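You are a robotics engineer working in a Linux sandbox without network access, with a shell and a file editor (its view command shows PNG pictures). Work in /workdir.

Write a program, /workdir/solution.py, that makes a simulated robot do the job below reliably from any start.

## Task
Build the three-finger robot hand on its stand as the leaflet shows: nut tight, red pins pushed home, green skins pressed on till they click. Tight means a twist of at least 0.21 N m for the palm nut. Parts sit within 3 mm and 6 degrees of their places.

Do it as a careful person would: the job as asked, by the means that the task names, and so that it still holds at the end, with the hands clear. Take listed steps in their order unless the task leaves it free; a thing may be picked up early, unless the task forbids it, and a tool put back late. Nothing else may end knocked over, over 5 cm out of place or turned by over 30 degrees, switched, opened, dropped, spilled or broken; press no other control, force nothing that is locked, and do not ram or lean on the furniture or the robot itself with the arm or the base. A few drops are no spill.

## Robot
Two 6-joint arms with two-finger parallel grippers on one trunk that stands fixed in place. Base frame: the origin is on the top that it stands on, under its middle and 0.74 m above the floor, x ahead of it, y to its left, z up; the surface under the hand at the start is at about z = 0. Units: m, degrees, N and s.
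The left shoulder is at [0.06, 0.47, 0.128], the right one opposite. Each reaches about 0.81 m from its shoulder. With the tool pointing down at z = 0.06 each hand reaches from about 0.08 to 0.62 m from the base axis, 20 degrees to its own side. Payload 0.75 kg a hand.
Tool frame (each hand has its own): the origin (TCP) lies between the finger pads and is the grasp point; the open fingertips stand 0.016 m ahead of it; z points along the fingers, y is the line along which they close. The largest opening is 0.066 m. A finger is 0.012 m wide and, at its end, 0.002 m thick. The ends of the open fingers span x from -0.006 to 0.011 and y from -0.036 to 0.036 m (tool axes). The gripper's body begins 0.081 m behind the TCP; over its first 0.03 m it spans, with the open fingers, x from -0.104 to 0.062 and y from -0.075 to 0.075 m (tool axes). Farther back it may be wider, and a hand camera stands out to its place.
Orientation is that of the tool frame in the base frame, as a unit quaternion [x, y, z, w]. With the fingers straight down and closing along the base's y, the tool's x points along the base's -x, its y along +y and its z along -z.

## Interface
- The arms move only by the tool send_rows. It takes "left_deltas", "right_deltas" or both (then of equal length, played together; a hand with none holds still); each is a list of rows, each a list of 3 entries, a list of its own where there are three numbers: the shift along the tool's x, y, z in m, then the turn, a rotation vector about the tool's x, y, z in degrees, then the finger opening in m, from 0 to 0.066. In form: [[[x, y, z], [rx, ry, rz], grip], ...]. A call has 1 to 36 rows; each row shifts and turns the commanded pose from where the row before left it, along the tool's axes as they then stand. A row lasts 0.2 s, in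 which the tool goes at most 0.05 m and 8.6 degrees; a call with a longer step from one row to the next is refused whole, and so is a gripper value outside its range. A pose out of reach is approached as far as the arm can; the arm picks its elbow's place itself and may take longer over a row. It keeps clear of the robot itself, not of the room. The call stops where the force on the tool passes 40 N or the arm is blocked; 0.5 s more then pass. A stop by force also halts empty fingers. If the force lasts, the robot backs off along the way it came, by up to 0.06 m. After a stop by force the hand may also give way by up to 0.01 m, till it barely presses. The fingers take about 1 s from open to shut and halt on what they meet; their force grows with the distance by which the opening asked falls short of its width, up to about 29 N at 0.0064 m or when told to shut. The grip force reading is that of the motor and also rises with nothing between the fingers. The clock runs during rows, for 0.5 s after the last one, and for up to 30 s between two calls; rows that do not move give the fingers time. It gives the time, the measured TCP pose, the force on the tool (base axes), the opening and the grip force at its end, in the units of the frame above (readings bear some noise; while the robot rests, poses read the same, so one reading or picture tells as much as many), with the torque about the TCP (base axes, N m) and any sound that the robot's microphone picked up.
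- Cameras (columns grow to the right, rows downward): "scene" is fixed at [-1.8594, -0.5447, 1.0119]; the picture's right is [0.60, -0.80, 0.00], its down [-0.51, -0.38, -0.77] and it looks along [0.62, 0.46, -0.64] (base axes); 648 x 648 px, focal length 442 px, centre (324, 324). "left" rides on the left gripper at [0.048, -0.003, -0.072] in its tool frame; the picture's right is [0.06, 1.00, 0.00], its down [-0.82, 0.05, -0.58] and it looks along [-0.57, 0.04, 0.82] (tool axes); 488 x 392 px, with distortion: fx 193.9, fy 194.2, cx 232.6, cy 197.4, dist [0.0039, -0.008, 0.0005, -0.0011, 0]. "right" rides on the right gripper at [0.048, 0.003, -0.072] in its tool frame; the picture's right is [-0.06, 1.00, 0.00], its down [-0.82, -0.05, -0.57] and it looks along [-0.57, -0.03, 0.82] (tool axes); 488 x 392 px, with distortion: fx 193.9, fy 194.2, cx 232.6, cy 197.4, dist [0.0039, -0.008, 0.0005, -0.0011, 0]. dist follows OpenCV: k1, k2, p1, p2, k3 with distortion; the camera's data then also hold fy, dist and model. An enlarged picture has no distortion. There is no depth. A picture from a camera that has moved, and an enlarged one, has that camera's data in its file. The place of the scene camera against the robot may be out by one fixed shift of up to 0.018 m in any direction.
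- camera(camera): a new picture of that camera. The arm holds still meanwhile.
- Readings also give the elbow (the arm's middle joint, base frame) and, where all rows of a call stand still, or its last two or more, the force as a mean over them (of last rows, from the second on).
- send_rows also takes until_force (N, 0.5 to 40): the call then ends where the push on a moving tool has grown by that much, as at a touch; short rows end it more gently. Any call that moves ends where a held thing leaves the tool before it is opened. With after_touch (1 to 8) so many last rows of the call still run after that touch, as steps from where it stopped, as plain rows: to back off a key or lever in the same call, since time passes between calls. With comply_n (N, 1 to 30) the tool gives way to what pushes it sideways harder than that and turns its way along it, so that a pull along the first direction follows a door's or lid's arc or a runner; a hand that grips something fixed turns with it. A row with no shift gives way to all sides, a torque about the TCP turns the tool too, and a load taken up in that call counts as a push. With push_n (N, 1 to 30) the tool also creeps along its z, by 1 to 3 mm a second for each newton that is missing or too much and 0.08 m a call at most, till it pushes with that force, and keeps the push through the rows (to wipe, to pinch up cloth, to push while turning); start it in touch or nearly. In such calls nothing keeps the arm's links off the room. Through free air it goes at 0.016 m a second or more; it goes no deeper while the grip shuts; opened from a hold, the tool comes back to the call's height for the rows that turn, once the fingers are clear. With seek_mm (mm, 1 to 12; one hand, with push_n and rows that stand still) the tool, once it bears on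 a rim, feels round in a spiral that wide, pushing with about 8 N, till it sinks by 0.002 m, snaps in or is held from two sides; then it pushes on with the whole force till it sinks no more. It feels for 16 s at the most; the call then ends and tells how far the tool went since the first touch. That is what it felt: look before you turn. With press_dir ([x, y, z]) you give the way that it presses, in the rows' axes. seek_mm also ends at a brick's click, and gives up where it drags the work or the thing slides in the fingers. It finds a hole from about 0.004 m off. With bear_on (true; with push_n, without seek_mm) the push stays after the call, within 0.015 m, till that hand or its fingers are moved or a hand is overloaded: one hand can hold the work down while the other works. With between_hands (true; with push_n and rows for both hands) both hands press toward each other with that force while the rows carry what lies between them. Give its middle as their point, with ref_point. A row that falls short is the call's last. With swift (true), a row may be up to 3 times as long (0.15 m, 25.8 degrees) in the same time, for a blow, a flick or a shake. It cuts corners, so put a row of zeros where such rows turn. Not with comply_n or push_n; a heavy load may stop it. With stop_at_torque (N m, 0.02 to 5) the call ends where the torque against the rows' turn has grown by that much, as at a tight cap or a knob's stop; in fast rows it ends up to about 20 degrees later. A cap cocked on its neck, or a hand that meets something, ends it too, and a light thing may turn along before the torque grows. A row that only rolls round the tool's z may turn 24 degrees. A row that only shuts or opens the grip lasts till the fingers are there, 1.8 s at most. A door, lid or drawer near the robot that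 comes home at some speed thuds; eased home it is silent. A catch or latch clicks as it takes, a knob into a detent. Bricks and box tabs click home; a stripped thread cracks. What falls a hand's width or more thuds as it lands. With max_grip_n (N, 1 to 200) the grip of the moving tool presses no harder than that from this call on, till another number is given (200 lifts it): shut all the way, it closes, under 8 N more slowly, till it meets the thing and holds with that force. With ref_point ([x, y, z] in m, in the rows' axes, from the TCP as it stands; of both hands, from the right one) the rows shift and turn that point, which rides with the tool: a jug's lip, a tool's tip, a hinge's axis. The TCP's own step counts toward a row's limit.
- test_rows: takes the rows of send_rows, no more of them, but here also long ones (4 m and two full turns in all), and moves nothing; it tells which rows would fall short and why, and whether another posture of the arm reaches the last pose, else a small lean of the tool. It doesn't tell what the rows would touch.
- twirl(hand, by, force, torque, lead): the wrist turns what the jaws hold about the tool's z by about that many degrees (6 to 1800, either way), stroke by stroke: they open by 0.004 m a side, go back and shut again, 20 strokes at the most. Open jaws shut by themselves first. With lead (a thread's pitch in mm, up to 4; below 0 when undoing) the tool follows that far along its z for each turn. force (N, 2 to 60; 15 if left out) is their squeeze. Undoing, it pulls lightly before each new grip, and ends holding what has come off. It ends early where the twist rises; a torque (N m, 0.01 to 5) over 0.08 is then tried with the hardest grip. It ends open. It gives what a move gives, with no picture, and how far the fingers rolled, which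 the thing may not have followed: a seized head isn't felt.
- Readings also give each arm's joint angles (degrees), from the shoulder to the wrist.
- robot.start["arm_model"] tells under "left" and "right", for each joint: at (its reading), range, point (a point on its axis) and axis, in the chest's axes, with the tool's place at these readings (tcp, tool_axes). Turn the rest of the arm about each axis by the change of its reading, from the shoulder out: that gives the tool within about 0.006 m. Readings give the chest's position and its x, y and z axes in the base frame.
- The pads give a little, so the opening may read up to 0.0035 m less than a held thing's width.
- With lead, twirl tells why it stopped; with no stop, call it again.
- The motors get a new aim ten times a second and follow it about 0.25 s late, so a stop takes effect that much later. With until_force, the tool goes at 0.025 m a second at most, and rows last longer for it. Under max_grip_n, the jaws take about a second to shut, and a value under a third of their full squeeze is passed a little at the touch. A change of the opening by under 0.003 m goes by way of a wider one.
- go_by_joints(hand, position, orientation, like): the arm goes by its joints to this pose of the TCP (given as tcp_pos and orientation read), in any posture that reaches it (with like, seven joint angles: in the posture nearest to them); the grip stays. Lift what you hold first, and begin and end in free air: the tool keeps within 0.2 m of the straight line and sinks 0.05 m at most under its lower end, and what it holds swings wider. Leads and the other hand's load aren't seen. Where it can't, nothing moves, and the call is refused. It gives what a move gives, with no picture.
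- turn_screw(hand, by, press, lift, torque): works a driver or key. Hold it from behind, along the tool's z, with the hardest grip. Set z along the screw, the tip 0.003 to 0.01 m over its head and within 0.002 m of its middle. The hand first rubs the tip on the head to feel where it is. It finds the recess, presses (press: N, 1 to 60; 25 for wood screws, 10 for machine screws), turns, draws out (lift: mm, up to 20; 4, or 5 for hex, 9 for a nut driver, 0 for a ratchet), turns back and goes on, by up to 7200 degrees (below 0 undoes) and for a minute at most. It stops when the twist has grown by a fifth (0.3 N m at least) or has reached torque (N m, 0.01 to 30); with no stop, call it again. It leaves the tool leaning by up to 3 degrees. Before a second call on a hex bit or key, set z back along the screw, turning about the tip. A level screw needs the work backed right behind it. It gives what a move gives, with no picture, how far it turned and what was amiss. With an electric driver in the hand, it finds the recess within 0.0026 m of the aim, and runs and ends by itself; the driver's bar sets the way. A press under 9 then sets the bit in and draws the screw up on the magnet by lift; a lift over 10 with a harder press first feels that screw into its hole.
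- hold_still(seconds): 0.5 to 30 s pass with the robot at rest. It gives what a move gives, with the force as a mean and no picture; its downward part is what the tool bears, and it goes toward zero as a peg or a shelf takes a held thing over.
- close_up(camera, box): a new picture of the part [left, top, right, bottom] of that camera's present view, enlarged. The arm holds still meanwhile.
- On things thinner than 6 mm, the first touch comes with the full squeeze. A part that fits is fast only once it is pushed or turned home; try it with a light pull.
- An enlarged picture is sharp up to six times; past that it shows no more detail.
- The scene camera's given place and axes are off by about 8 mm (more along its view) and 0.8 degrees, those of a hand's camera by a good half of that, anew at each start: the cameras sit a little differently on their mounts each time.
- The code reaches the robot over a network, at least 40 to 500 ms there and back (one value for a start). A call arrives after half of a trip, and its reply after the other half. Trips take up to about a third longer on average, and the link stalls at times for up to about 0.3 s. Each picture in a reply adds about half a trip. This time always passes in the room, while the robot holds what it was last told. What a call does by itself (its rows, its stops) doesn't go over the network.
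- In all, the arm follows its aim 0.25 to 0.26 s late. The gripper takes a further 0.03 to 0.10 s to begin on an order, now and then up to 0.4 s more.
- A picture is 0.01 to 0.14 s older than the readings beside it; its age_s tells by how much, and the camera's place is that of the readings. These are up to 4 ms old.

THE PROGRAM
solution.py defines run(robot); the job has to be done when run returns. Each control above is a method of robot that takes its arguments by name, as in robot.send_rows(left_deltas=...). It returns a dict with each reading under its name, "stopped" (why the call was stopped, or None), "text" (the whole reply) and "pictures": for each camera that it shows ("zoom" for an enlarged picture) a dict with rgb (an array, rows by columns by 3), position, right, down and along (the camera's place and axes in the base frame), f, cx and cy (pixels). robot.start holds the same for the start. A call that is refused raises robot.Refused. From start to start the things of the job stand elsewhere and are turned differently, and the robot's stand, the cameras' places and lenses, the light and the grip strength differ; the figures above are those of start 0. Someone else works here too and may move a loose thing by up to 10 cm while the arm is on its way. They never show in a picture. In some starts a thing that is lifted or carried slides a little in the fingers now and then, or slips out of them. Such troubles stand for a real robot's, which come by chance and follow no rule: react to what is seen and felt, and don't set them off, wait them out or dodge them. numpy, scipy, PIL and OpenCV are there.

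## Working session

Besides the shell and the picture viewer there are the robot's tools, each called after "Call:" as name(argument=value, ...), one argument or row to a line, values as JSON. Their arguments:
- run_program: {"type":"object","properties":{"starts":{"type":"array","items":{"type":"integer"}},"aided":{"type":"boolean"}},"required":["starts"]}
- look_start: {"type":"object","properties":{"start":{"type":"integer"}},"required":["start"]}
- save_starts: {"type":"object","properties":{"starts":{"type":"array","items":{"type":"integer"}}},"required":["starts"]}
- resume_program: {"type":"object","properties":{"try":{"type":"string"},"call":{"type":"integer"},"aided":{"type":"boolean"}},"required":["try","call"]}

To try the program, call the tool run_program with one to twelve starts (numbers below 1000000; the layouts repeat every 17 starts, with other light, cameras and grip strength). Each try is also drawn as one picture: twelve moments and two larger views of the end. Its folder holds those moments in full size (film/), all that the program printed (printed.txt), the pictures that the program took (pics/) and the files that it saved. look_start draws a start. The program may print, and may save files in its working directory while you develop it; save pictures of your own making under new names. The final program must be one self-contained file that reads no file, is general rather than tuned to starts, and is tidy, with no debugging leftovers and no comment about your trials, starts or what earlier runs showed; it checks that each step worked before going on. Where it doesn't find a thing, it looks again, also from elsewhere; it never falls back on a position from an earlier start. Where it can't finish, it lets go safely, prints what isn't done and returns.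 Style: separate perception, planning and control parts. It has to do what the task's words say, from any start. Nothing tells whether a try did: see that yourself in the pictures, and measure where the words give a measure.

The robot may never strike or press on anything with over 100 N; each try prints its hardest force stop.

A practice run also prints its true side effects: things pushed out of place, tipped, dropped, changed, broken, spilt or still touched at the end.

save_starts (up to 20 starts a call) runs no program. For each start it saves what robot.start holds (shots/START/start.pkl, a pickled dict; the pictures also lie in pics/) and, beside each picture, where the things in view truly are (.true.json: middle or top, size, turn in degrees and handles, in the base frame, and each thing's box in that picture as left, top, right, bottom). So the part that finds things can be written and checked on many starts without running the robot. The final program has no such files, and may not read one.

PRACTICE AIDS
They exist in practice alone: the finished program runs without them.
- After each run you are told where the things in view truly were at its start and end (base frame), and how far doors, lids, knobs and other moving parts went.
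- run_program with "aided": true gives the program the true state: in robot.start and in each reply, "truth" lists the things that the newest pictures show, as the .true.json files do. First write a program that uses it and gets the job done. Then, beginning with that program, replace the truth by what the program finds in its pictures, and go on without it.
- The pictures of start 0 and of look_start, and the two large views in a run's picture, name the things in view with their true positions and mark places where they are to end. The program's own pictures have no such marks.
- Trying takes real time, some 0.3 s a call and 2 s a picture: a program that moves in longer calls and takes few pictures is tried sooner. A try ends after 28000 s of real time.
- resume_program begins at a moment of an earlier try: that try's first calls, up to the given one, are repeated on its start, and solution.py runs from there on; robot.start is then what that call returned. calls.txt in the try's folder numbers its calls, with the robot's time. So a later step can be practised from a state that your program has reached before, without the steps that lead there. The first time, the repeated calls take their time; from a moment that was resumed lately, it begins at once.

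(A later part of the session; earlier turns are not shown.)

```bash
cd /workdir && cat src/f_job.py
```

```text
# ======================================================================================
# Control: what one hand does with the parts
# ======================================================================================

TIGHT = 0.21        # N m
PITCH = 1.0         # of the stud's thread
WRIST_DRAG = 0.06   # N m of the twist that is read go into the wrist's own friction
SEEN = 0.58         # the share of a part's edges that has to be found
SEEN_WHOLE = 0.5    # the same for a kit or the stand, whose parts have some play
SPOTTED = 0.66      # the same for a part that may be anywhere


def assembly(base, placed):
    shape = Shape().add(base)
    for other, pose in placed:
        shape.add(other, pose)
    return shape


def is_seated(kind, offset):
    middle = (0, 0, kind.top / 2)
    return np.linalg.norm(carry(offset, middle) - middle) < 2.3 and lean(offset) < 4.5


class Hand:
    """One arm with its camera, the kit in front of it and its own idea of where things are."""

    def __init__(self, robot, side, board, parts, everything):
        self.arm = Arm(robot, side)
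        self.eye = Eye(robot, self.arm)
        self.board, self.parts, self.everything = board, parts, everything
        self.sense = 1 if side == "left" else -1
        self.kit = self.stand = None
        self.part = self.held = None

    def kit_shape(self, without=None):
        return assembly(self.board, [(p.kind.shape, p.rest) for p in self.parts if p.state == "loose" and p is not without])

    def stand_shape(self, without=None):
        return assembly(STAND, [(p.kind.shape, p.seat) for p in self.everything if p.state == "built" and p is not without])

    def built(self, without=None):
        return Shape().add(self.stand_shape(without), self.stand)

    def scenery(self, without=None):
        return self.built().add(self.kit_shape(without), self.kit)

    def skyline(self):
        """The height of what stands on the bench."""
        return max([84.0] + [p.seat[2, 3] + p.kind.top + p.kind.plunge * (p.state == "placed")
                             for p in self.everything if p.state in ("placed", "built")])

    def blockers(self):
        found = [self.eye.fingers()]
        if self.part:
            found.append((self.part.kind.shape, inverse(self.eye.mount) @ self.held))
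        return found

    def travel(self, tool):
        below = TIPS + 5
        if self.part:
            below = max(below, carry(self.held, self.part.kind.shape.corners())[:, 2].max() + 5)
        self.arm.travel(tool, self.skyline() + below + 12)

    def retire(self):
        """Takes the hand out of the way, to its own side."""
        self.travel(shift(220, 330 * self.sense, 260) @ pointing_down(-40 * self.sense))

    # ---- looking ----

    def register(self, fit, anew):
        calibration = self.arm.calibration
        if anew or not calibration.learn(self.arm.joints, self.eye.mount, fit):
            calibration.adopt(self.eye.pose @ fit.pose)
            if not calibration.learn(self.arm.joints, self.eye.mount, fit):
                return None
        return calibration.landmark()

    def survey(self, shape, middle, turns):
        """Searches the bench round a place for a landmark, from one viewpoint after another."""
        for aside, reach in ((45, 100), (0, 130), (80, 130), (20, 180)):
            self.travel(viewpoint(self.arm, np.array([*middle, 30]), 230 + reach, aside * self.sense))
            fit = self.eye.search(shape, [shift(*middle) @ spin(z=turn) for turn in turns], reach, self.blockers())
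            pose = self.register(fit, True) if fit.score > SEEN_WHOLE and fit.count > 200 else None
            if pose is not None:
                return pose
        raise Trouble("a kit or the stand is not to be seen")

    def follow(self, shape, pose, anew, reach=12.0):
        """Looks at a landmark from where the hand is; gives its pose, or None if it is not there."""
        fit = self.eye.sight(shape, inverse(self.eye.pose) @ pose, (8, 8, 5, 2, 2, 4), self.blockers(), reach)
        return self.register(fit, anew) if fit.score > SEEN_WHOLE and fit.count > 60 else None

    def find_kit(self):
        """Finds the kit and, by looking at it from several sides, how the joints' readings are out."""
        shape = self.kit_shape()
        around = shift(120, 240 * self.sense) @ spin(z=-90) if self.kit is None else self.kit
        self.kit = self.survey(shape, around[:2, 3], heading(around) + np.arange(-30, 31, 6))
        for distance, aside in ((240, -10), (220, 110)):
            self.travel(viewpoint(self.arm, carry(self.kit, (0, 20, 20)), distance, aside * self.sense))
            seen = self.follow(shape, self.kit, False, reach=20)
            self.kit = self.kit if seen is None else seen

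    def find_stand(self, around):
        self.stand = self.survey(self.stand_shape(), around[:2, 3], heading(around) + np.arange(-56, 57, 8))

    def see_stand(self, anew, reach=12.0):
        """Looks at the stand from where the hand is, then from a little higher, or else searches for it."""
        seen = self.follow(self.stand_shape(), self.stand, anew, reach)
        if seen is None:
            self.arm.move(raised(self.arm.pose, 12))
            seen = self.follow(self.stand_shape(), self.stand, True, 15)
        if seen is None:
            if self.part and self.part.kind is COVER:
                self.put_back(self.part)
            self.find_stand(self.stand)
            raise Trouble("the stand had to be found anew")
        self.stand = seen

    def play_of(self, parts):
        """How far these built parts stand off their seats, as one level shift and turn in the stand's frame."""
        back, square = inverse(self.eye.pose), slab((-10, 10), (-10, 10), [0])
        here, there = [], []
        for other in parts:
            seat, top = back @ self.stand @ other.seat, shift(z=other.kind.top)
            blockers = self.blockers() + [(self.built(without=other), back)]
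            fit = self.eye.sight(other.kind.shape, seat, (0.7, 0.7, 0.05, 0.7, 0.7, 1.5), blockers, 2, seat @ top)
            offset = inverse(seat) @ fit.pose if fit.score > SEEN and fit.count > 25 else np.eye(4)
            here.append(carry(other.seat @ top, square))
            there.append(carry(other.seat @ offset @ top, square))
        return level_match(np.concatenate(here), np.concatenate(there)) if parts else np.eye(4)

    def look_at_held(self):
        """Measures how the part sits in the fingers, in which it may have slid or swung; tells whether it was seen."""
        back, shape, fingers = inverse(self.eye.mount), self.part.kind.shape, [self.eye.fingers()]
        pads, pose = back @ shift(PAD, 0, TIPS - 4), back @ self.held
        fit = self.eye.sight(shape, pose, (0.8, 0.5, 0.8, 1, 1.5, 1), fingers, 5, pads)
        change = np.abs(offset_of(inverse(pads) @ fit.pose @ inverse(pose) @ pads))
        if fit.score < 0.75 or (change > (1.5, 1.5, 1.5, 3, 3, 3)).any():
            swung = [pads @ spin(y=angle) @ inverse(pads) @ pose for angle in (-30, -20, -10, 10, 20, 30)]
            loose = self.eye.sight(shape, pose, (5, 0.5, 5, 1.5, 15, 1.5), fingers, 12, pads, swung)
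            fit = loose if loose.score > fit.score else fit
        if fit.score > SEEN:
            self.held = self.eye.mount @ fit.pose
        return fit.score > SEEN

    def look_for(self, part):
        """Searches for a part that was moved or dropped: where it was last, then on and round the stand and the kit."""
        arm, kind = self.arm, part.kind
        self.find_kit()
        arm.grip(OPEN)
        last, stand = (self.kit @ part.rest)[:2, 3], self.stand[:2, 3]
        places = [(last, 5, 115), (self.kit[:2, 3], 5, 150), (stand + (20, 90 * self.sense), 0, 160)]
        if np.linalg.norm(last - stand) < 100:
            places.insert(0, (stand, 53, 65))
            if self.inspect(part) is not None:
                part.state = "placed"
                return
        for middle, height, reach in places:
            for aside in (0, 70, -50):
                self.travel(viewpoint(arm, np.array([*middle, height]), 170 + reach, (aside + 10 * len(part.tried)) * self.sense))
                poses = [shift(*middle, height) @ pose for pose in restings(kind)]
                fit = self.eye.spot(kind.shape, poses, reach, [self.eye.fingers(), (self.scenery(), inverse(self.eye.pose))])
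                if fit.score > SPOTTED:
                    part.state, part.rest = "loose", inverse(self.kit) @ self.eye.pose @ fit.pose
                    return
        raise Trouble("it is nowhere to be seen")

    # ---- fetching ----

    def take_hold(self, part, resting, doubt=1.0):
        """Grips a part that is expected in this pose; tells whether it was there."""
        arm, kind, scenery = self.arm, part.kind, self.scenery(without=part)
        things = scenery.corners()[::3]
        if has_toppled(kind, resting):
            onward = partial(best_setting_down, arm, kind, self.kit @ part.slot, things)
        else:
            onward = partial(best_seating, arm, kind, self.stand @ part.seat, self.built(), self.skyline())
        grasp, width = choose_grasp(arm, part, resting, things, onward)
        part.tried.append(grasp)
        arm.opening = width + SPARE
        self.travel(raised(resting @ grasp, 45))
        back = inverse(self.eye.pose)
        leeway = (6, 6, 0.7 * doubt, 0.3 * doubt, 0.3 * doubt, 3)
        fit = self.eye.sight(kind.shape, back @ resting, leeway, [self.eye.fingers(), (scenery, back)], 10,
                             back @ kind.shape.middle(resting))
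        if fit.score < SEEN:
            return False
        resting = self.eye.pose @ fit.pose
        way = Approach(resting @ grasp, (PAD, 0, TIPS))
        arm.move(way.at(14), way.at(0), speed=40)
        arm.settle(way, 0, 1.0)
        self.held = inverse(arm.pose) @ resting
        self.held[1, 3] = inverse(grasp)[1, 3]
        arm.grip(0)
        if not width - 4 < arm.gap < width + 2:
            arm.grip(width + SPARE)
            raise Trouble("the fingers did not close on it")
        self.part, part.state = part, "ill held" if has_toppled(kind, resting) else "held"
        return True

    def fetch(self, part):
        arm = self.arm
        if not self.take_hold(part, self.kit @ part.rest, 1 if part.rest is part.slot else 6):
            part.state = "lost"
            raise Trouble("it is not in its place")
        arm.move(raised(arm.pose, 30), speed=30, free=False)
        arm.move(raised(arm.pose, 25))

    def check_hold(self):
        """Notes it if the part has slipped out of the fingers."""
        arm, part = self.arm, self.part
        arm.grip(0)
        if arm.gap < 0.4 * part.kind.width:
            part.state, part.rest = "lost", inverse(self.kit) @ arm.pose @ self.held
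            part.tool, self.part = inverse(self.stand) @ arm.pose, None

    def put_back(self, part):
        """Sets the held part down in its slot, from where it can be taken anew."""
        arm, kind = self.arm, part.kind
        slot = best_setting_down(arm, kind, self.kit @ part.slot, self.scenery().corners()[::3], self.held)[1]
        turn = inverse(self.kit) @ slot
        self.travel(raised(slot @ inverse(self.held), 45))
        self.look_at_held()
        seen = self.follow(self.kit_shape(), self.kit, True)
        self.kit = self.kit if seen is None else seen
        way = Approach(self.kit @ turn @ inverse(self.held), carry(self.held, (0, 0, kind.foot)))
        if kind in (LINK, CORE):
            way = arm.peck(way, kind.plunge, range(16))
            if way is None:
                raise Trouble("it does not go back into its socket")
        arm.settle(way, min(arm.left_of(way), 6), 0.7, free=False)
        arm.lower(way, -1)
        self.let_go(part, "loose")
        part.rest = part.slot
        self.withdraw()

    def set_down(self, part):
        """Lowers the held part till something bears it, and lets go."""
        way = Approach(raised(self.arm.pose, -self.arm.pose[2, 3]), (PAD, 0, TIPS))
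        self.arm.lower(way, TIPS)
        self.let_go(part, "lost")
        self.withdraw()

    # ---- fitting ----

    def way_to(self, seat):
        return Approach(seat @ inverse(self.held), carry(self.held, (0, 0, self.part.kind.foot)), seat[:3, 2])

    def bring(self, part):
        """Carries the held part over its seat; gives the pose that it is to take, in the stand's frame."""
        kind = part.kind
        cost, seat = best_seating(self.arm, kind, self.stand @ part.seat, self.built(), self.skyline(), self.held)
        if cost >= 100:
            part.state = "ill held"
            raise Trouble("its seat is out of reach with this grasp")
        turn = inverse(self.stand) @ seat
        self.travel(hovering(kind, seat, self.skyline()) @ inverse(self.held))
        self.see_stand(True)
        return turn

    def aim(self, part, turn):
        """Gives the way on to the seat, by what the camera sees of the held part and of what it goes onto."""
        if not self.look_at_held():
            raise Trouble("it is not to be seen in the fingers")
        self.see_stand(False, reach=5)
        return self.way_to(self.stand @ self.play_of(part.onto) @ turn)

    def start_in(self, part, turn):
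        """Starts the held part into or onto its seat, taking aim anew after a few misses; gives the way on."""
        arm, kind, way = self.arm, part.kind, self.way_to(self.stand @ turn)
        for look in range(4):
            arm.settle(way, kind.plunge + kind.standoff, 2.0)
            way = self.aim(part, turn)
            entered = arm.peck(way, kind.plunge, (0, 2 * look + 1, 2 * look + 2))
            if entered:
                return entered
        raise Trouble("it does not go in")

    def press(self, part, way):
        """Presses the held part on, harder and harder, till it is there."""
        arm, kind = self.arm, part.kind
        short = PIN_SHORT * (kind is PIN)
        gap = arm.lower(way, short)
        for force in {PIN: (1, 2.5, 4), SKIN: (5, 9, 13, 17, 22, 28)}.get(kind, (5, 10, 14)):
            gap = arm.press(way, max(gap - 5, short - 1), force)
            part.fast = kind is SKIN and "snap" in " ".join(arm.heard)
            if part.fast or (gap < short + 1.2 and kind is not SKIN):
                return
        if kind is SKIN:
            raise Trouble("it does not click")
        if gap > short + 2.5:
            raise Trouble("it sticks short of its seat")

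    def fit(self, part):
        arm, kind = self.arm, part.kind
        self.look_at_held()
        way = self.start_in(part, self.bring(part))
        arm.heard.clear()
        try:
            if kind is not NUT:
                self.press(part, way)
        except Trouble:
            arm.move(arm.pose, way.at(kind.plunge + 9), speed=20, free=False)
            raise
        gap = arm.left_of(way)
        if kind is KNUCKLE:     # the cover goes on only if the knuckles stand in the middle of their pockets
            arm.move(way.at(gap + 1.2), free=False)
            arm.settle(way, gap + 1.2, 0.2, free=False)
        if kind is NUT:
            self.screw_down(part, gap)
        else:
            self.let_go(part, "placed")
        if kind is PIN:
            self.push_pin(part, gap, 3.5)
        self.withdraw()

    def let_go(self, part, state):
        arm = self.arm
        arm.relax()
        arm.grip(arm.gap + part.kind.release)
        part.state, part.tool, self.part = state, inverse(self.stand) @ arm.pose, None

    def withdraw(self):
        arm = self.arm
        arm.move(arm.pose @ shift(z=-30), raised(arm.pose @ shift(z=-30), 15), speed=40)

    def push_pin(self, part, gap, firm):
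        """Pushes a pin that sticks out by this much home with the shut fingertips, with this force at least."""
        arm, seat, tool = self.arm, self.stand @ part.seat, self.stand @ part.tool
        edge = np.array([PAD - 5 * np.sign(tool[:3, 0] @ seat[:3, 2]), 0, TIPS - 3])
        tool[:3, 3] += carry(seat, (0, 0, PIN.top)) - carry(tool, edge)
        way = Approach(tool, edge, seat[:3, 2])
        if arm.pose[2, 3] > tool[2, 3] + 15:
            self.travel(raised(way.at(gap + 6), 40))
        arm.move(way.at(gap + 6), speed=30)
        arm.grip(0.5)
        arm.settle(way, gap + 5, 1.0)
        for force in (2, 3.5, 5, 7, 9):
            gap = arm.press(way, max(gap - 8, -1), force)
            if force >= firm and gap < 1.8:
                break
        arm.move(way.at(10), speed=30, free=False)
        arm.opening, part.fast = 30, True

    # ---- checking ----

    def inspect(self, part):
        """How a part lies against its seat, or None if it is not there. A fault has to show from two places."""
        kind, faults = part.kind, []
        leeway = (0.4, 0.4, 5, 1, 1, 0.01) if kind is PIN else (1, 1, 5, 2, 2, 2 if kind.turns else 0.01)
        for aside in (None, 0, 60, -60):
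            if aside is not None:
                self.travel(viewpoint(self.arm, (self.stand @ part.seat)[:3, 3], 200, aside))
            self.see_stand(True)
            back = inverse(self.eye.pose)
            seat = back @ self.stand @ part.seat
            proud = [seat @ shift(z=kind.plunge * share) for share in (0.3, 0.6)]
            fit = self.eye.sight(kind.shape, seat, leeway, [self.eye.fingers(), (self.built(), back)], 6, None, proud, -2.2)
            if fit.score > SEEN and fit.count > 20:
                offset = inverse(seat) @ fit.pose
                if is_seated(kind, offset) or faults:
                    return offset
                faults.append(offset)
        return faults[0] if faults else None

    def finish(self, part):
        """Checks a part that was let go of on its seat, and does what is still wanting."""
        kind, offset = part.kind, self.inspect(part)
        if offset is None:
            part.state, part.rest = "lost", inverse(self.kit) @ self.stand @ part.seat
            raise Trouble("it is not on its seat")
        if kind is SKIN and part.fast or is_seated(kind, offset) and (part.fast or kind not in (NUT, PIN, SKIN)):
            part.state = "built"
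            return
        if kind is PIN:
            self.push_pin(part, offset[2, 3], 5)
        elif self.take_hold(part, self.stand @ part.seat @ offset, 3):
            if kind is NUT:
                self.screw_down(part, offset[2, 3])
            else:
                self.arm.move(raised(self.arm.pose, kind.plunge + 10), speed=20, free=False)
                raise Trouble("it was not seated")
        self.withdraw()
        raise Trouble("it was not home")

    # ---- the nut ----

    def regrip_nut(self, seat, height):
        """Turns the open hand back and grips the nut again; gives its height over its seat."""
        arm = self.arm
        arm.roll(stroke_ends(arm)[0], 24, rest=3)
        fit = self.eye.sight(NUT.shape, inverse(self.eye.pose) @ raised(seat, height), (1.5, 1.5, 1, 0.3, 0.3, 0.01),
                             [self.eye.fingers()], 4)
        if fit.score < SEEN:
            raise Trouble("it is not on the stud")
        nut, tool = self.eye.pose @ fit.pose, arm.pose
        tool[:3, 3] = carry(nut, (0, 0, NUT.tips + 1 + TIPS))
        arm.settle(Approach(tool, (0, 0, TIPS)), 0, 0.6)
        arm.grip(0)
        return (inverse(seat) @ nut)[2, 3]

    def tighten(self):
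        """Turns on in small steps till the twist is there or the fingers slip; gives the greatest twist."""
        twists = [0.0, 0.0]
        for _ in range(min(20, stroke_ends(self.arm)[1] // 2)):
            self.arm.roll(2.5, 1.25, rest=3)
            twists.append(-self.arm.twist - WRIST_DRAG)
            if np.mean(twists[-3:]) > 1.35 * TIGHT:
                break
        return np.convolve(twists + [0.0], np.ones(3) / 3, "valid").max()

    def screw_down(self, part, height):
        """Runs the held nut down the stud, stroke by stroke, tightens it and lets go."""
        arm, seat = self.arm, self.stand @ part.seat
        for _ in range(20):
            arm.move(raised(arm.pose, -1.5 if height > 4.5 else 0), free=False)
            before = arm.joints[5]
            ran = arm.roll(max(stroke_ends(arm)[1], 5), 12 if height > 1.5 else 4, stop_at_torque=0.15)
            height -= abs(arm.joints[5] - before) / 360 * PITCH
            part.fast = not ran and height < 1.5 and self.tighten() > 1.15 * TIGHT
            self.let_go(part, "placed")
            if part.fast:
                return
            height = self.regrip_nut(seat, height)
        arm.grip(arm.gap + 9)
        raise Trouble("it does not get tight")


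# ======================================================================================
# The job
# ======================================================================================

def install(hand, part):
    """Takes one part from the kit to its seat, going back a step wherever one does not work."""
    steps = {"lost": hand.look_for, "loose": hand.fetch, "ill held": hand.put_back, "held": hand.fit, "placed": hand.finish}
    troubles = 0
    while part.state != "built":
        try:
            steps[part.state](part)
        except Trouble as trouble:
            print(f"{part.kind.name}: {trouble}")
            troubles += 1
            if hand.part:
                hand.check_hold()
            if part.state == "held" and troubles % 3 == 0:
                part.state = "ill held"
            if troubles > 12:
                raise


def leave(hand):
    """Sets down whatever the hand holds and takes it out of the way."""
    for step in (hand.put_back, hand.set_down, None):
        try:
            if step is None:
                hand.retire()
            elif hand.part:
                step(hand.part)
        except Trouble as trouble:
            print(f"{hand.arm.side} hand: {trouble}")


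def run(robot):
    palm, digits = leaflet()
    parts, stand = palm + digits, shift(175, -35)
    for side, board, share in (("left", make_knuckle_kit(), palm), ("right", make_finger_kit(), digits)):
        hand = Hand(robot, side, board, share, parts)
        try:
            hand.find_kit()
            hand.find_stand(stand)
            for part in share:
                install(hand, part)
            stand = hand.stand
        except Trouble as trouble:
            print(f"Giving up ({trouble}). Not done:", ", ".join(p.kind.name for p in parts if p.state != "built"))
            return
        finally:
            leave(hand)
    print("The hand is built.")
```

```bash
cd /workdir && cat dev/devtools.py dev/lg.sh dev/v.py dev/lib.py dev/sub.py
```

```text
# ---- dev only ----
import pickle, time
np.set_printoptions(precision=2, suppress=True, linewidth=200)
def log(*a):
    with open("log.txt", "a") as f: print(*a, file=f)
_n = [0]
def snapshot(pic, items, blockers=(), name=""):
    im = cv2.resize(pic.rgb, None, fx=1.5, fy=1.5, interpolation=cv2.INTER_CUBIC)
    for shape, pose in items:
        pts, px, nr = edges_in(pic, pose, *visible_edges(shape, pose, blockers))
        if not len(pts): continue
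        d, t = pic.crossings(px, nr, 2)
        ok = ((np.abs(d) < 1) & (t > 0.25)).any(1)
        for (u, v), o in zip((px + 0.5) * 1.5 - 0.5, ok):
            cv2.circle(im, (int(round(u * 16)), int(round(v * 16))), 12, (0, 255, 0) if o else (255, 0, 255), -1, cv2.LINE_AA, 4)
    im = np.ascontiguousarray(im[::-1, ::-1, ::-1])
    _n[0] += 1
    cv2.putText(im, "%d %s" % (_n[0], name), (4, 18), 0, 0.6, (0, 255, 255), 2)
    cv2.imwrite("v%03d.jpg" % _n[0], im)
    return _n[0]
_take, _sight, _search, _send = Eye.take, Eye.sight, Eye.search, Arm.send_steps
def take(self, *a, **k):
    self.last = _take(self, *a, **k); return self.last
def sight(self, shape, pose, leeway, blockers=(), reach=12.0, about=None, guesses=(), lowest=-np.inf):
    self.last = None
    k = dict(reach=reach, about=about, guesses=guesses, lowest=lowest)
    fit = _sight(self, shape, pose, leeway, blockers, **k)
    if self.last is not None:
        n = snapshot(self.last, [(shape, fit.pose)], blockers, "%.2f" % fit.score)
        pickle.dump((self.last.rgb, self.last.f, self.last.centre, vars(shape), pose, leeway, [(vars(b), p) for b, p in blockers], k, fit.pose, self.pose), open("s%03d.pkl" % n, "wb"))
        log("  sight v%03d x%.1f score %.2f n %d" % (n, self.last.f / 194, fit.score, fit.count), "off", offset_of(inverse(pose) @ fit.pose))
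    return fit
def search(self, shape, poses, reach, blockers=(), **k):
    t = time.process_time()
    fit = _search(self, shape, poses, reach, blockers, **k)
    n = snapshot(self.last, [(shape, fit.pose)], blockers, "search %.2f" % fit.score)
    pickle.dump((self.last.rgb, self.last.f, self.last.centre, vars(shape), poses, reach, [(vars(b), p) for b, p in blockers], k, fit.pose, self.pose), open("s%03d.pkl" % n, "wb"))
    log("  search v%03d score %.2f n %d" % (n, fit.score, fit.count), offset_of(self.pose @ fit.pose), "%.1fs" % (time.process_time() - t))
    return fit
_spot, _overview = Eye.spot, Eye.overview
def overview(self, *a):
    self.wide = _overview(self, *a); return self.wide
def spot(self, shape, poses, reach, blockers):
    t = time.process_time()
    fit = _spot(self, shape, poses, reach, blockers)
    n = snapshot(self.wide, [(shape, fit.pose)], blockers, "spot %.2f" % fit.score)
    pickle.dump((self.wide.rgb, self.wide.f, self.wide.centre, vars(shape), poses, reach, [(vars(b), p) for b, p in blockers], {}, fit.pose, self.pose), open("s%03d.pkl" % n, "wb"))
    snapshot(self.last, [(shape, fit.pose)], blockers, "spot last")
    log("SPOT v%03d score %.2f n %d" % (n, fit.score, fit.count), offset_of(self.pose @ fit.pose), "%.1fs" % (time.process_time() - t))
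    return fit
Eye.spot, Eye.overview = spot, overview
def send(self, commands, command, **k):
    went = _send(self, commands, command, **k)
    r = self.reply
    extra = [l for l in r["text"].split("\n") if not l.startswith(("left", "right", "chest", "clock", "truth"))]
    log("    t%.0f %s rows %d at" % (r["clock"], self.side[0], len(commands)), self.pose[:3, 3], "lead", self.command - self.joints - self.friction.sag(self.joints), "F", self.force, "gap %.1f" % self.gap, k or "", r["stopped"] or "", " ".join(extra)[:300])
    return went
Eye.take, Eye.sight, Eye.search, Arm.send_steps = take, sight, search, send

import io, base64, zlib
class Counted:
    def __init__(self, robot, n=0):
        self._r, self.n, self.start, self.Refused = robot, n, robot.start, robot.Refused
        self.seen_truth = {}
    def __getattr__(self, name):
        f = getattr(self._r, name)
        def g(**k):
            r = f(**k); self.n += 1
            snd = {k2: v for k2, v in r.items() if not k2.startswith(("left", "right", "chest")) and k2 not in ("clock", "text", "pictures", "truth", "stopped")}
            if name == "close_up" and r.get("truth"):
                with open("truth.txt", "a") as f2:
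                    for e in r["truth"]: print(self.n, "t%.0f" % r.get("clock", -1), "v%03d" % (_n[0] + 1), e["name"], np.array(e["centre"]) * 1000, e.get("yaw"), e.get("tilt"), file=f2)
            if snd and name != "close_up": log("  EXTRA", self.n, str(snd)[:300])
            if name not in ("send_rows", "close_up", "camera"):
                extra = [l for l in r["text"].split("\n") if not l.startswith(("left", "right", "chest", "clock", "truth"))]
                log("  CALL", self.n, name, k, r.get("stopped"), " | ".join(extra)[:600])
            return r
        return g
KINDS = {k.name: k for k in (KNUCKLE, COVER, NUT, LINK, PIN, CORE, SKIN)}
def checkpoint(robot, obj, parts, name):
    class P(pickle.Pickler):
        def persistent_id(self, o):
            if o is robot: return ("robot",)
            if isinstance(o, type) and globals().get(o.__name__) is o and o is not Rotation: return ("class", o.__name__)
            if isinstance(o, Kind): return ("kind", o.name)
            if isinstance(o, Part): return ("part", [p is o for p in parts].index(True), {k: v for k, v in vars(o).items() if k not in ("kind", "seat", "slot", "onto") and not (k == "rest" and v is o.slot)})
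            if isinstance(o, Picture): return ("lens", o.f, o.centre, o.size)
            if isinstance(o, dict) and "pictures" in o: return ("reply",)
    b = io.BytesIO(); P(b).dump(obj)
    open("ck_%s_%d.bin" % (name, robot.n), "wb").write(zlib.compress(b.getvalue()))
    log("CHECKPOINT", name, robot.n)
def restore(robot, blob, parts):
    class U(pickle.Unpickler):
        def persistent_load(self, i):
            if i[0] == "robot": return robot
            if i[0] == "class": return globals()[i[1]]
            if i[0] == "kind": return KINDS[i[1]]
            if i[0] == "part": vars(parts[i[1]]).update(i[2]); return parts[i[1]]
            if i[0] == "reply": return robot.start
            p = Picture.__new__(Picture); p.f, p.centre, p.size = i[1:]; return p
    return U(io.BytesIO(zlib.decompress(base64.b64decode(blob)))).load()
def truth_of(robot, name=None):
    r = robot.camera(camera="scene")
    return [(t["name"], t["centre"], t["yaw"], t["tilt"], t["foot_top_z"]) for t in r.get("truth", []) if name is None or name in t["name"]]
RESUME = None


def _wrap(cls, name, after=None, before=None):
    f = getattr(cls, name)
    def g(self, *a, **k):
        if before: before(self, *a)
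        try:
            r = f(self, *a, **k)
        except Trouble as t:
            log("TROUBLE in", name, t); raise
        if after: after(self, r, *a)
        return r
    setattr(cls, name, g)
def _begin(h, p, *a): log("PART", p.kind.name, h.everything.index(p), p.state, "t%.0f" % h.arm.reply["clock"], "call", h.arm.robot.n)
for _m in ("fetch", "fit", "finish", "look_for", "put_back"): _wrap(Hand, _m, before=_begin)
_wrap(Hand, "take_hold", lambda h, r, *a: log("HOLD", r, offset_of(h.held) if r else "", "gap %.1f" % h.arm.gap, h.arm.reply[h.arm.side + "_grasp_force"], "lean %.0f" % (180 - lean(h.arm.pose)), "base %.0f" % base_room(h.arm, h.arm.pose, 35), h.arm.joints))
def _mis(arm, way):
    m = carry(arm.pose, way.point) - carry(way.tool, way.point)
    return "gap %.1f beside %s" % (m @ way.axis, m - (m @ way.axis) * way.axis)
_wrap(Hand, "aim", lambda h, way, p, turn: log("AIMED", _mis(h.arm, way), "lean %.0f" % (180 - lean(h.arm.pose)), "room %.1f" % h.built().clearance(carry(way.at(PIN_SHORT * (p.kind is PIN)), finger_points(h.arm.gap, 4))), "strain %.1f" % strain(h.arm, h.arm.pose), "stand", h.stand[:2, 3], "%.1f" % heading(h.stand), "scale", h.arm.friction.scale))
_wrap(Arm, "lower", lambda a, r, way, g: log("LOWER to %.0f" % g, _mis(a, way)))
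_wrap(Arm, "peck", lambda a, r, way, *x: log("ENTER" if r else "MISS", _mis(a, way)))
_wrap(Hand, "play_of", lambda h, r, parts: log("PLAY", (carry(r, parts[0].seat[:3, 3] * (len(parts) == 1)) - parts[0].seat[:3, 3] * (len(parts) == 1))[:2], "%.2f" % heading(r)) if parts else None)
_wrap(Arm, "settle", lambda a, r, way, g, w: log("  settled at %.1f" % g, _mis(a, way)))
_wrap(Hand, "press", lambda h, r, p, way: log("PRESS", _mis(h.arm, way), h.arm.heard))
_wrap(Hand, "inspect", lambda h, r, p: log("INSPECT", None if r is None else offset_of(r)))
_wrap(Hand, "regrip_nut", lambda h, r, *a: log("REGRIP", "%.2f" % r, "gap %.1f" % h.arm.gap))
_wrap(Hand, "tighten", lambda h, r: log("TWIST %.3f" % r))
_wrap(Calibration, "learn", lambda c, r, *a: log("  learn %.0f" % c.surprise, c.state[:12]) if c.surprise > 20 else None)
_install, _run, _hands = install, run, []
def install(hand, part):
    if hand not in _hands: _hands.append(hand)
    if part.state == "built": return
    _install(hand, part)
    checkpoint(hand.arm.robot, _hands, hand.everything, "%02d" % hand.everything.index(part))
def resume(robot):
    palm, digits = leaflet()
    parts = palm + digits
    hands = restore(robot, RESUME[1], parts)
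    for k, (side, board, share) in enumerate((("left", make_knuckle_kit(), palm), ("right", make_finger_kit(), digits))):
        if k + 1 < len(hands): continue
        if k < len(hands):
            hand = hands[k]; hand.board, hand.parts, hand.everything = board, share, parts
            hand.eye.mount_score = 1
        else:
            hand = Hand(robot, side, board, share, parts); hand.find_kit(); hand.find_stand(stand)
        _hands[:] = hands[:k]
        try:
            for part in share: install(hand, part)
        finally:
            leave(hand)
        stand = hand.stand
def final_truth(robot):
    seen = dict(robot.seen_truth)
    for e in robot.camera(camera="scene").get("truth", []):
        log("END", e["name"], np.array(e["centre"]) * 1000, e.get("yaw"), e.get("tilt"))
def run(robot):
    import traceback
    robot = Counted(robot, RESUME[0] if RESUME else 0)
    try:
        (main if "main" in globals() else resume if RESUME else _run)(robot)
    except Exception as e:
        log(traceback.format_exc())
        print("EXC", repr(e)[:150])
    final_truth(robot)
#!/bin/bash
# lg.sh RUN_start 'from regex' nlines [all]
f=$(ls -d /workdir/runs/$1)/log.txt
if [ -n "$4" ]; then c="cat"; else c="grep -v ^....t[0-9]"; fi
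$c $f | awk -v r="$2" '$0 ~ r {on=1} on' | sed 's/  */ /g; s/\[ /[/g' | cut -c1-${W:-170} | head -$3
#!/usr/bin/env python3
# v.py RUNPREFIX cols scale n1 n2 ... : montage of debug views -> /tmp/m.png
import sys, glob, cv2, numpy as np
d = sorted(glob.glob('/workdir/runs/' + sys.argv[1] + '*'))[0]; cols = int(sys.argv[2]); sc = float(sys.argv[3])
ns = []
for a in sys.argv[4:]:
    ns += list(range(int(a.split('-')[0]), int(a.split('-')[-1]) + 1))
ims = [cv2.imread('%s/v%03d.jpg' % (d, n)) for n in ns]
ims = [cv2.resize(i, None, fx=sc, fy=sc, interpolation=cv2.INTER_AREA) for i in ims if i is not None]
h = max(i.shape[0] for i in ims); w = max(i.shape[1] for i in ims)
M = np.zeros((h * ((len(ims) + cols - 1) // cols), w * cols, 3), np.uint8)
for k, i in enumerate(ims): M[k // cols * h:k // cols * h + i.shape[0], k % cols * w:k % cols * w + i.shape[1]] = i
cv2.imwrite('/tmp/m.png', M)
import glob, os, pickle, sys
import numpy as np, cv2
np.set_printoptions(precision=2, suppress=True, linewidth=200)
_src = ''.join(open(f).read() for f in sorted(glob.glob('/workdir/src/*.py')))
exec(compile(_src, 'src', 'exec'), globals())

def cam_pose(p):
    T = np.eye(4)
    T[:3, :3] = Rotation.from_matrix(np.array([p['right'], p['down'], p['along']]).T).as_matrix()
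    T[:3, 3] = np.array(p['position']) * 1000
    return T

def overlay(pic, items, scale=2, blockers=(), gain=1.0, crop=None):
    im = np.clip(255 * (pic.rgb / 255.) ** (1 / gain), 0, 255).astype(np.uint8)
    im = cv2.resize(im, None, fx=scale, fy=scale, interpolation=cv2.INTER_CUBIC)
    for k, (shape, pose) in enumerate(items):
        others = [it for j, it in enumerate(items) if j != k] + list(blockers)
        pts, px, nr = edges_in(pic, pose, *visible_edges(shape, pose, others))
        if not len(pts): continue
        d, t = pic.crossings(px, nr, 2)
        ok = ((np.abs(d) < 1) & (t > 0.25)).any(1)
        for (u, v), o in zip((px + 0.5) * scale - 0.5, ok):
            cv2.circle(im, (int(round(u * 16)), int(round(v * 16))), 14, (0, 255, 0) if o else (255, 0, 255), -1, cv2.LINE_AA, 4)
    if crop is not None:
        im = im[int(crop[1]*scale):int(crop[3]*scale), int(crop[0]*scale):int(crop[2]*scale)]
    return im[::-1, ::-1]

def sheet(ims, cols=2, out='/tmp/m.png', labels=None):
    h = max(i.shape[0] for i in ims); w = max(i.shape[1] for i in ims)
    rows = (len(ims) + cols - 1) // cols
    M = np.zeros((h * rows, w * cols, 3), np.uint8)
    for k, i in enumerate(ims):
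        y, x = (k // cols) * h, (k % cols) * w
        M[y:y + i.shape[0], x:x + i.shape[1]] = i
        cv2.putText(M, str(labels[k] if labels else k), (x + 3, y + 14), 0, 0.5, (255, 255, 0), 1)
    cv2.imwrite(out, M[..., ::-1])

def tool_pose(r, h):
    T = np.eye(4); T[:3, :3] = Rotation.from_quat(r[h + '_orientation']).as_matrix(); T[:3, 3] = np.array(r[h + '_tcp_pos']) * 1000
    return T

def load_sight(path):
    rgb, f, centre, shape, pose, leeway, blockers, k, fitted, cam = pickle.load(open(path, 'rb'))
    def mk(v):
        s = Shape(); s.__dict__.update(v); return s
    pic = Picture(dict(rgb=rgb, f=f, cx=centre[0] + 0.5, cy=centre[1] + 0.5))
    return pic, mk(shape), pose, leeway, [(mk(b), p) for b, p in blockers], k, fitted, cam
def sub(p, a, b):
    p = '/workdir/' + p
    s = open(p).read(); assert s.count(a) == 1, (p, s.count(a), a); open(p, 'w').write(s.replace(a, b))
A, B, C, D, P, E, F = ['src/' + n + '.py' for n in 'a_geometry b_parts c_vision d_eye d_plan e_control f_job'.split()]
```

```bash
cd /workdir && W=230 dev/lg.sh 026_start121 'PART nut 4 held' 400 all | grep -n -E "TWIST|REGRIP|left the tool|TROUBLE|INSPECT|PART" | head -50; grep -n -B12 -A25 "left the" runs/026_start121/log.txt | sed 's/  */ /g' | cut -c1-260 | head -70
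```

```text
1:PART nut 4 held t312 call 196
27:REGRIP 5.25 gap 28.7
38:REGRIP 5.14 gap 27.9
47:REGRIP 4.19 gap 27.9
57:REGRIP 3.33 gap 27.3
67:REGRIP 2.59 gap 27.9
77:REGRIP 1.94 gap 27.9
87:REGRIP 1.10 gap 27.9
111:TWIST 0.244
112: EXTRA 286 {'stopped in row 3 (left hand)': 'the held thing left the tool; the commanded pose is now the measured one'}
113: t495 l rows 3 at [182.49 -32.77 98.1 ] lead [0. 1.38 0.37 0. 0. 0. ] F [0.3 1.3 -0.6] gap 0.0 stopped in row 3 (left hand): the held thing left the tool; the commanded pose is now the measured one stopped in row 3 (left hand): th
116:PART nut 4 placed t499 call 288
119:INSPECT [0.35 -1.06 -0.26 -0.82 -1.9 0. ]
130:PART link 5 loose t530 call 299
139:PART link 5 held t546 call 305
179:PART link 5 placed t585 call 332
182:INSPECT [0.37 -0.35 0.65 -0.1 -0.13 -0.34]
184:PART link 6 loose t585 call 334
191: EXTRA 340 {'stopped in row 11 (right hand)': 'the held thing left the tool; the commanded pose is now the measured one'}
192: t602 r rows 11 at [213.99 -273.92 107.49] lead [0. 0.51 0.37 0. 0. 0. ] F [-1.4 -2. -0.9] gap 0.0 stopped in row 11 (right hand): the held thing left the tool; the commanded pose is now the measured one stopped in row 11 (right h
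193:TROUBLE in fetch a move was stopped: stopped in row 11 (right hand): the held thing left the tool; the commanded pose is now the measured one
195:PART link 6 lost t603 call 341
205:PART link 6 loose t630 call 351
214:PART link 6 held t651 call 357
239:PART link 6 placed t678 call 374
242:INSPECT [0.2 0.27 0.09 -0.25 -0.12 0.25]
244:PART link 7 loose t678 call 376
253:PART link 7 held t695 call 382
278:PART link 7 placed t719 call 398
281:INSPECT [-0.1 0.09 0.11 0.07 -0.06 0.21]
283:PART pin 8 loose t719 call 400
292:PART pin 8 held t744 call 406
326:PART pin 8 placed t783 call 430
329:INSPECT [0.99 0.12 0.21 -0.31 0.25 -0. ]
331:PART pin 9 loose t783 call 432
340:PART pin 9 held t801 call 438
371:PART pin 9 placed t835 call 459
374:INSPECT [-0.16 0.06 0.51 -2.46 -0.41 -0. ]
376:PART pin 10 loose t835 call 461
385:PART pin 10 held t853 call 467
394- t478 l rows 5 at [197.22 -33.9 97.94] lead [-0.15 1.38 0.41 -0.28 -0.04 -1.96] F [-3. 6. 0.1] gap 28.1 
395- t480 l rows 5 at [189.94 -36.17 97.98] lead [-0.84 1.29 0.55 -0.66 -0.11 -1.11] F [-4.8 -2.9 0. ] gap 22.1 
396- t481 l rows 5 at [189.21 -35.85 97.86] lead [-0.82 1.32 0.49 -0.88 -0.18 -1.46] F [-3.8 -2.2 -0.3] gap 21.4 
397- t483 l rows 5 at [188.57 -35.85 97.78] lead [-0.92 1.36 0.39 -0.78 -0.1 -1.39] F [-5.3 3.2 0.5] gap 21.0 
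398- t484 l rows 5 at [188.03 -35.63 97.75] lead [-0.88 1.35 0.42 -1.01 -0.23 -1.62] F [-3.1 -9.1 5.9] gap 20.4 
399- t486 l rows 5 at [185.33 -34.84 97.68] lead [-1.12 1.31 0.49 -1.06 -0.72 -1.37] F [-4.8 -3.5 6.6] gap 13.9 
400- t487 l rows 5 at [184.7 -34.13 97.79] lead [-1.17 1.42 0.32 -1.05 -0.76 -1.26] F [-5.6 -1.3 5.6] gap 12.6 
401- t489 l rows 5 at [184.17 -33.52 97.61] lead [-1.21 1.41 0.31 -1.02 -0.95 -1.18] F [-7.7 7.4 2.8] gap 11.5 
402- t491 l rows 5 at [183.74 -33.2 97.51] lead [-1.25 1.52 0.1 -1.02 -0.81 -1.52] F [-6.1 -4. 9.8] gap 10.8 
403- t492 l rows 5 at [183.41 -32.78 97.62] lead [-1.24 1.45 0.25 -1.09 -1.13 -1.37] F [-6.6 1.9 6.5] gap 9.9 
404- t494 l rows 5 at [183.08 -32.46 97.63] lead [-1.27 1.46 0.23 -1.07 -1.21 -1.39] F [-9.1 9.5 3.8] gap 9.4 
405-TWIST 0.244
406: EXTRA 286 {'stopped in row 3 (left hand)': 'the held thing left the tool; the commanded pose is now the measured one'}
407: t495 l rows 3 at [182.49 -32.77 98.1 ] lead [0. 1.38 0.37 0. 0. 0. ] F [ 0.3 1.3 -0.6] gap 0.0 stopped in row 3 (left hand): the held thing left the tool; the commanded pose is now the measured one stopped in row 3 (left hand): the held thing left the too
408- t496 l rows 1 at [182.29 -32.87 98.1 ] lead [-0.02 1.37 0.39 0. -0. -0.03] F [-1.1 1.7 0.1] gap 8.0 
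409- t499 l rows 11 at [185.53 -32.39 151.76] lead [0.18 0.7 0.42 0.01 0.16 0.14] F [ 1.4 -5.3 0. ] gap 8.0 
410-PART nut 4 placed t499 call 288
411- sight v066 x2.2 score 0.66 n 883 off [-0.22 -1.49 0.35 -0.1 -0.05 0.52]
412- sight v067 x2.6 score 0.94 n 90 off [ 0.35 -1.06 -0.26 -0.82 -1.9 0. ]
413-INSPECT [ 0.35 -1.06 -0.26 -0.82 -1.9 0. ]
414-CHECKPOINT 04 290
415- t507 l rows 31 at [219.1 330.96 261.81] lead [ 0.3 0.43 0.04 -0.28 -0.11 0.17] F [ 1.6 -2. 2.7] gap 8.0 
416- t512 r rows 22 at [ 144.9 -224.2 288.6] lead [ 0.14 -0.48 0.55 -0.13 -0.28 0.07] F [ 1.2 0.9 -1.2] gap 65.9 
417- search v068 score 0.78 n 1779 [ 140.31 -261.34 -0.71 1.08 0.62 -91.52] 1.5s
418- t518 r rows 17 at [ 166.17 -243.98 189.19] lead [ 0.17 0.31 -0.03 -0.02 0.12 0.31] F [1.7 1.3 0.7] gap 65.9 
419- sight v069 x1.8 score 0.78 n 1592 off [ 1.76 0.24 -0.07 0.11 -0.13 0.16]
420- t525 r rows 29 at [ 176.37 -291.32 168. ] lead [-0.2 -0.1 0.07 0.26 0.02 -0.45] F [3. 1.9 3.1] gap 65.9 
421- sight v070 x1.5 score 0.79 n 1634 off [ 2.84 -0.57 -0.1 0.31 -0.14 -0.02]
422- t530 r rows 21 at [143.89 -64.35 283.1 ] lead [-0.05 0.39 -0.25 -0.35 -0.04 0.07] F [ 0. -5.8 -5.6] gap 65.9 
423- search v071 score 0.86 n 1267 [190.26 -38.4 1.16 -0.15 0.17 24.09] 1.5s
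424-PART link 5 loose t530 call 299
425- t537 r rows 20 at [ 219.53 -215.27 123.94] lead [-0.09 0.19 -0.11 -0.08 0.1 0.03] F [ 0.6 -0.5 0.8] gap 33.0 
426- sight v072 x6.0 score 0.91 n 164 off [-0.19 1.66 -0.07 0.01 0.12 -0.53]
427- t540 r rows 11 at [ 222.44 -214.65 78.66] lead [ 0.03 -0.19 0.29 -0.06 -0.19 -0.14] F [1.9 1.1 0.2] gap 33.0 
428- settled at 0.0 gap 0.3 beside [0.48 0.85 0. ]
429- t541 r rows 1 at [ 222.44 -214.75 78.66] lead [ 0.03 -0.11 0.17 -0.06 -0.12 -0.09] F [1. 2. 1.3] gap 21.6 
430-HOLD True [ 3.38 -0. 49.3 -127.05 127.48 -0.16] gap 21.6 21.6 lean 0 base 137 [ 57.34 -2.83 123.28 0.06 58.24 59. ]
431- t544 r rows 11 at [ 222.22 -216.25 105.81] lead [ 0. -0.17 -0.41 0.19 0.29 0.05] F [-0.1 0.4 -2.6] gap 21.6 
432- t546 r rows 8 at [ 222. -217.45 128.88] lead [-0.03 -0.11 -0.27 0.19 0.09 0.03] F [ 2.5 3.2 -0.4] gap 21.6 
--
473-PART link 5 placed t585 call 332
474- sight v078 x2.6 score 0.65 n 1089 off [-0.42 -0.4 -0.29 -0.03 0.18 0.01]
475- sight v079 x6.0 score 0.92 n 176 off [ 0.37 -0.35 0.65 -0.1 -0.13 -0.34]
476-INSPECT [ 0.37 -0.35 0.65 -0.1 -0.13 -0.34]
477-CHECKPOINT 05 334
478-PART link 6 loose t585 call 334
479- t595 r rows 41 at [ 215.33 -274.06 122.98] lead [ 0.2 -0.19 0.05 -0.08 0.14 -0.31] F [1.2 0.5 0.5] gap 30.5 
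480- sight v080 x6.0 score 0.86 n 135 off [-0.08 0.89 -0.65 0.32 0.06 -0.41]
481- t598 r rows 12 at [ 214.12 -274.04 78.65] lead [-0.29 0.2 -0.03 0.12 -0.11 -0.02] F [ 0.7 -0.7 -0.1] gap 30.5 
482- settled at 0.0 gap 0.7 beside [-0.9 0.22 0. ]
483- t600 r rows 1 at [ 213.92 -273.75 78.65] lead [-0.23 0.08 0. 0.07 -0.06 -0.09] F [ 0.7 -0.5 0.7] gap 19.7 
484-HOLD True [ 3.17 -0. 49.73 179.88 0.52 0.02] gap 19.7 22.4 lean 1 base 87 [ 52.11 -12.29 133.36 -0.49 57.86 -36.69]
485: EXTRA 340 {'stopped in row 11 (right hand)': 'the held thing left the tool; the commanded pose is now the measured one'}
486: t602 r rows 11 at [ 213.99 -273.92 107.49] lead [0. 0.51 0.37 0. 0. 0. ] F [-1.4 -2. -0.9] gap 0.0 stopped in row 11 (right hand): the held thing left the tool; the commanded pose is now the measured one stopped in row 11 (right hand): the held thing left
487:TROUBLE in fetch a move was stopped: stopped in row 11 (right hand): the held thing left the tool; the commanded pose is now the measured one
488- t603 r rows 1 at [ 214. -273.82 107.59] lead [-0.01 0.5 0.4 0. -0.02 -0.01] F [-0.9 -1.3 -1. ] gap 0.0 
489-PART link 6 lost t603 call 341
490- t609 r rows 25 at [ 158.77 -262.79 289.54] lead [-0.44 0.47 -0.08 0.29 0.11 -0.21] F [ 1.1 0. -0.6] gap 0.0 
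491- search v081 score 0.78 n 1423 [ 135.07 -272.49 -0.33 -0.12 -0.37 -93.31] 1.1s
492- t614 r rows 17 at [ 163.87 -246.37 188.57] lead [-0.01 0.02 0.14 0.4 -0.02 -0.35] F [0.3 1.3 0.5] gap 0.0 
493- sight v082 x1.8 score 0.75 n 1305 off [ 0.28 0.18 -0.5 -0.06 0.14 0.05]
494- t621 r rows 29 at [ 175.13 -293.21 167.87] lead [ 0.31 0.07 0.04 -0.29 0.14 0.16] F [1. 1.8 0.3] gap 0.0 
495- sight v083 x1.5 score 0.70 n 1038 off [-0.34 0.69 -0.19 0.21 0.07 -0.09]
496- t623 r rows 1 at [ 174.95 -293.37 168.07] lead [ 0.19 -0.02 0.08 -0.14 -0.13 0.17] F [-0.2 0.5 1.1] gap 65.9 
497- t630 r rows 26 at [ 237.78 -258.76 218.17] lead [ 0.17 -0.27 0.29 0.17 -0.33 0.19] F [2.9 3.2 3. ] gap 65.9 
498-SPOT v084 score 0.97 n 66 [ 214.62 -278.04 30.37 0.74 0.12 86.02] 6.9s
499-PART link 6 loose t630 call 351
500- t641 r rows 19 at [ 215.3 -274.79 123.53] lead [-0.15 -0.04 -0.14 0.07 0.35 0.04] F [-2.3 -0.1 -1.4] gap 30.9 
501- sight v086 x5.9 score 0.90 n 135 off [ 0.92 -0.74 -1.41 -1.14 0.41 0.2 ]
502- t645 r rows 12 at [ 215.11 -274.32 77.81] lead [ 0.03 -0.02 -0.01 -0. -0.02 -0.16] F [ 0.7 0.1 -0.2] gap 30.9 
```

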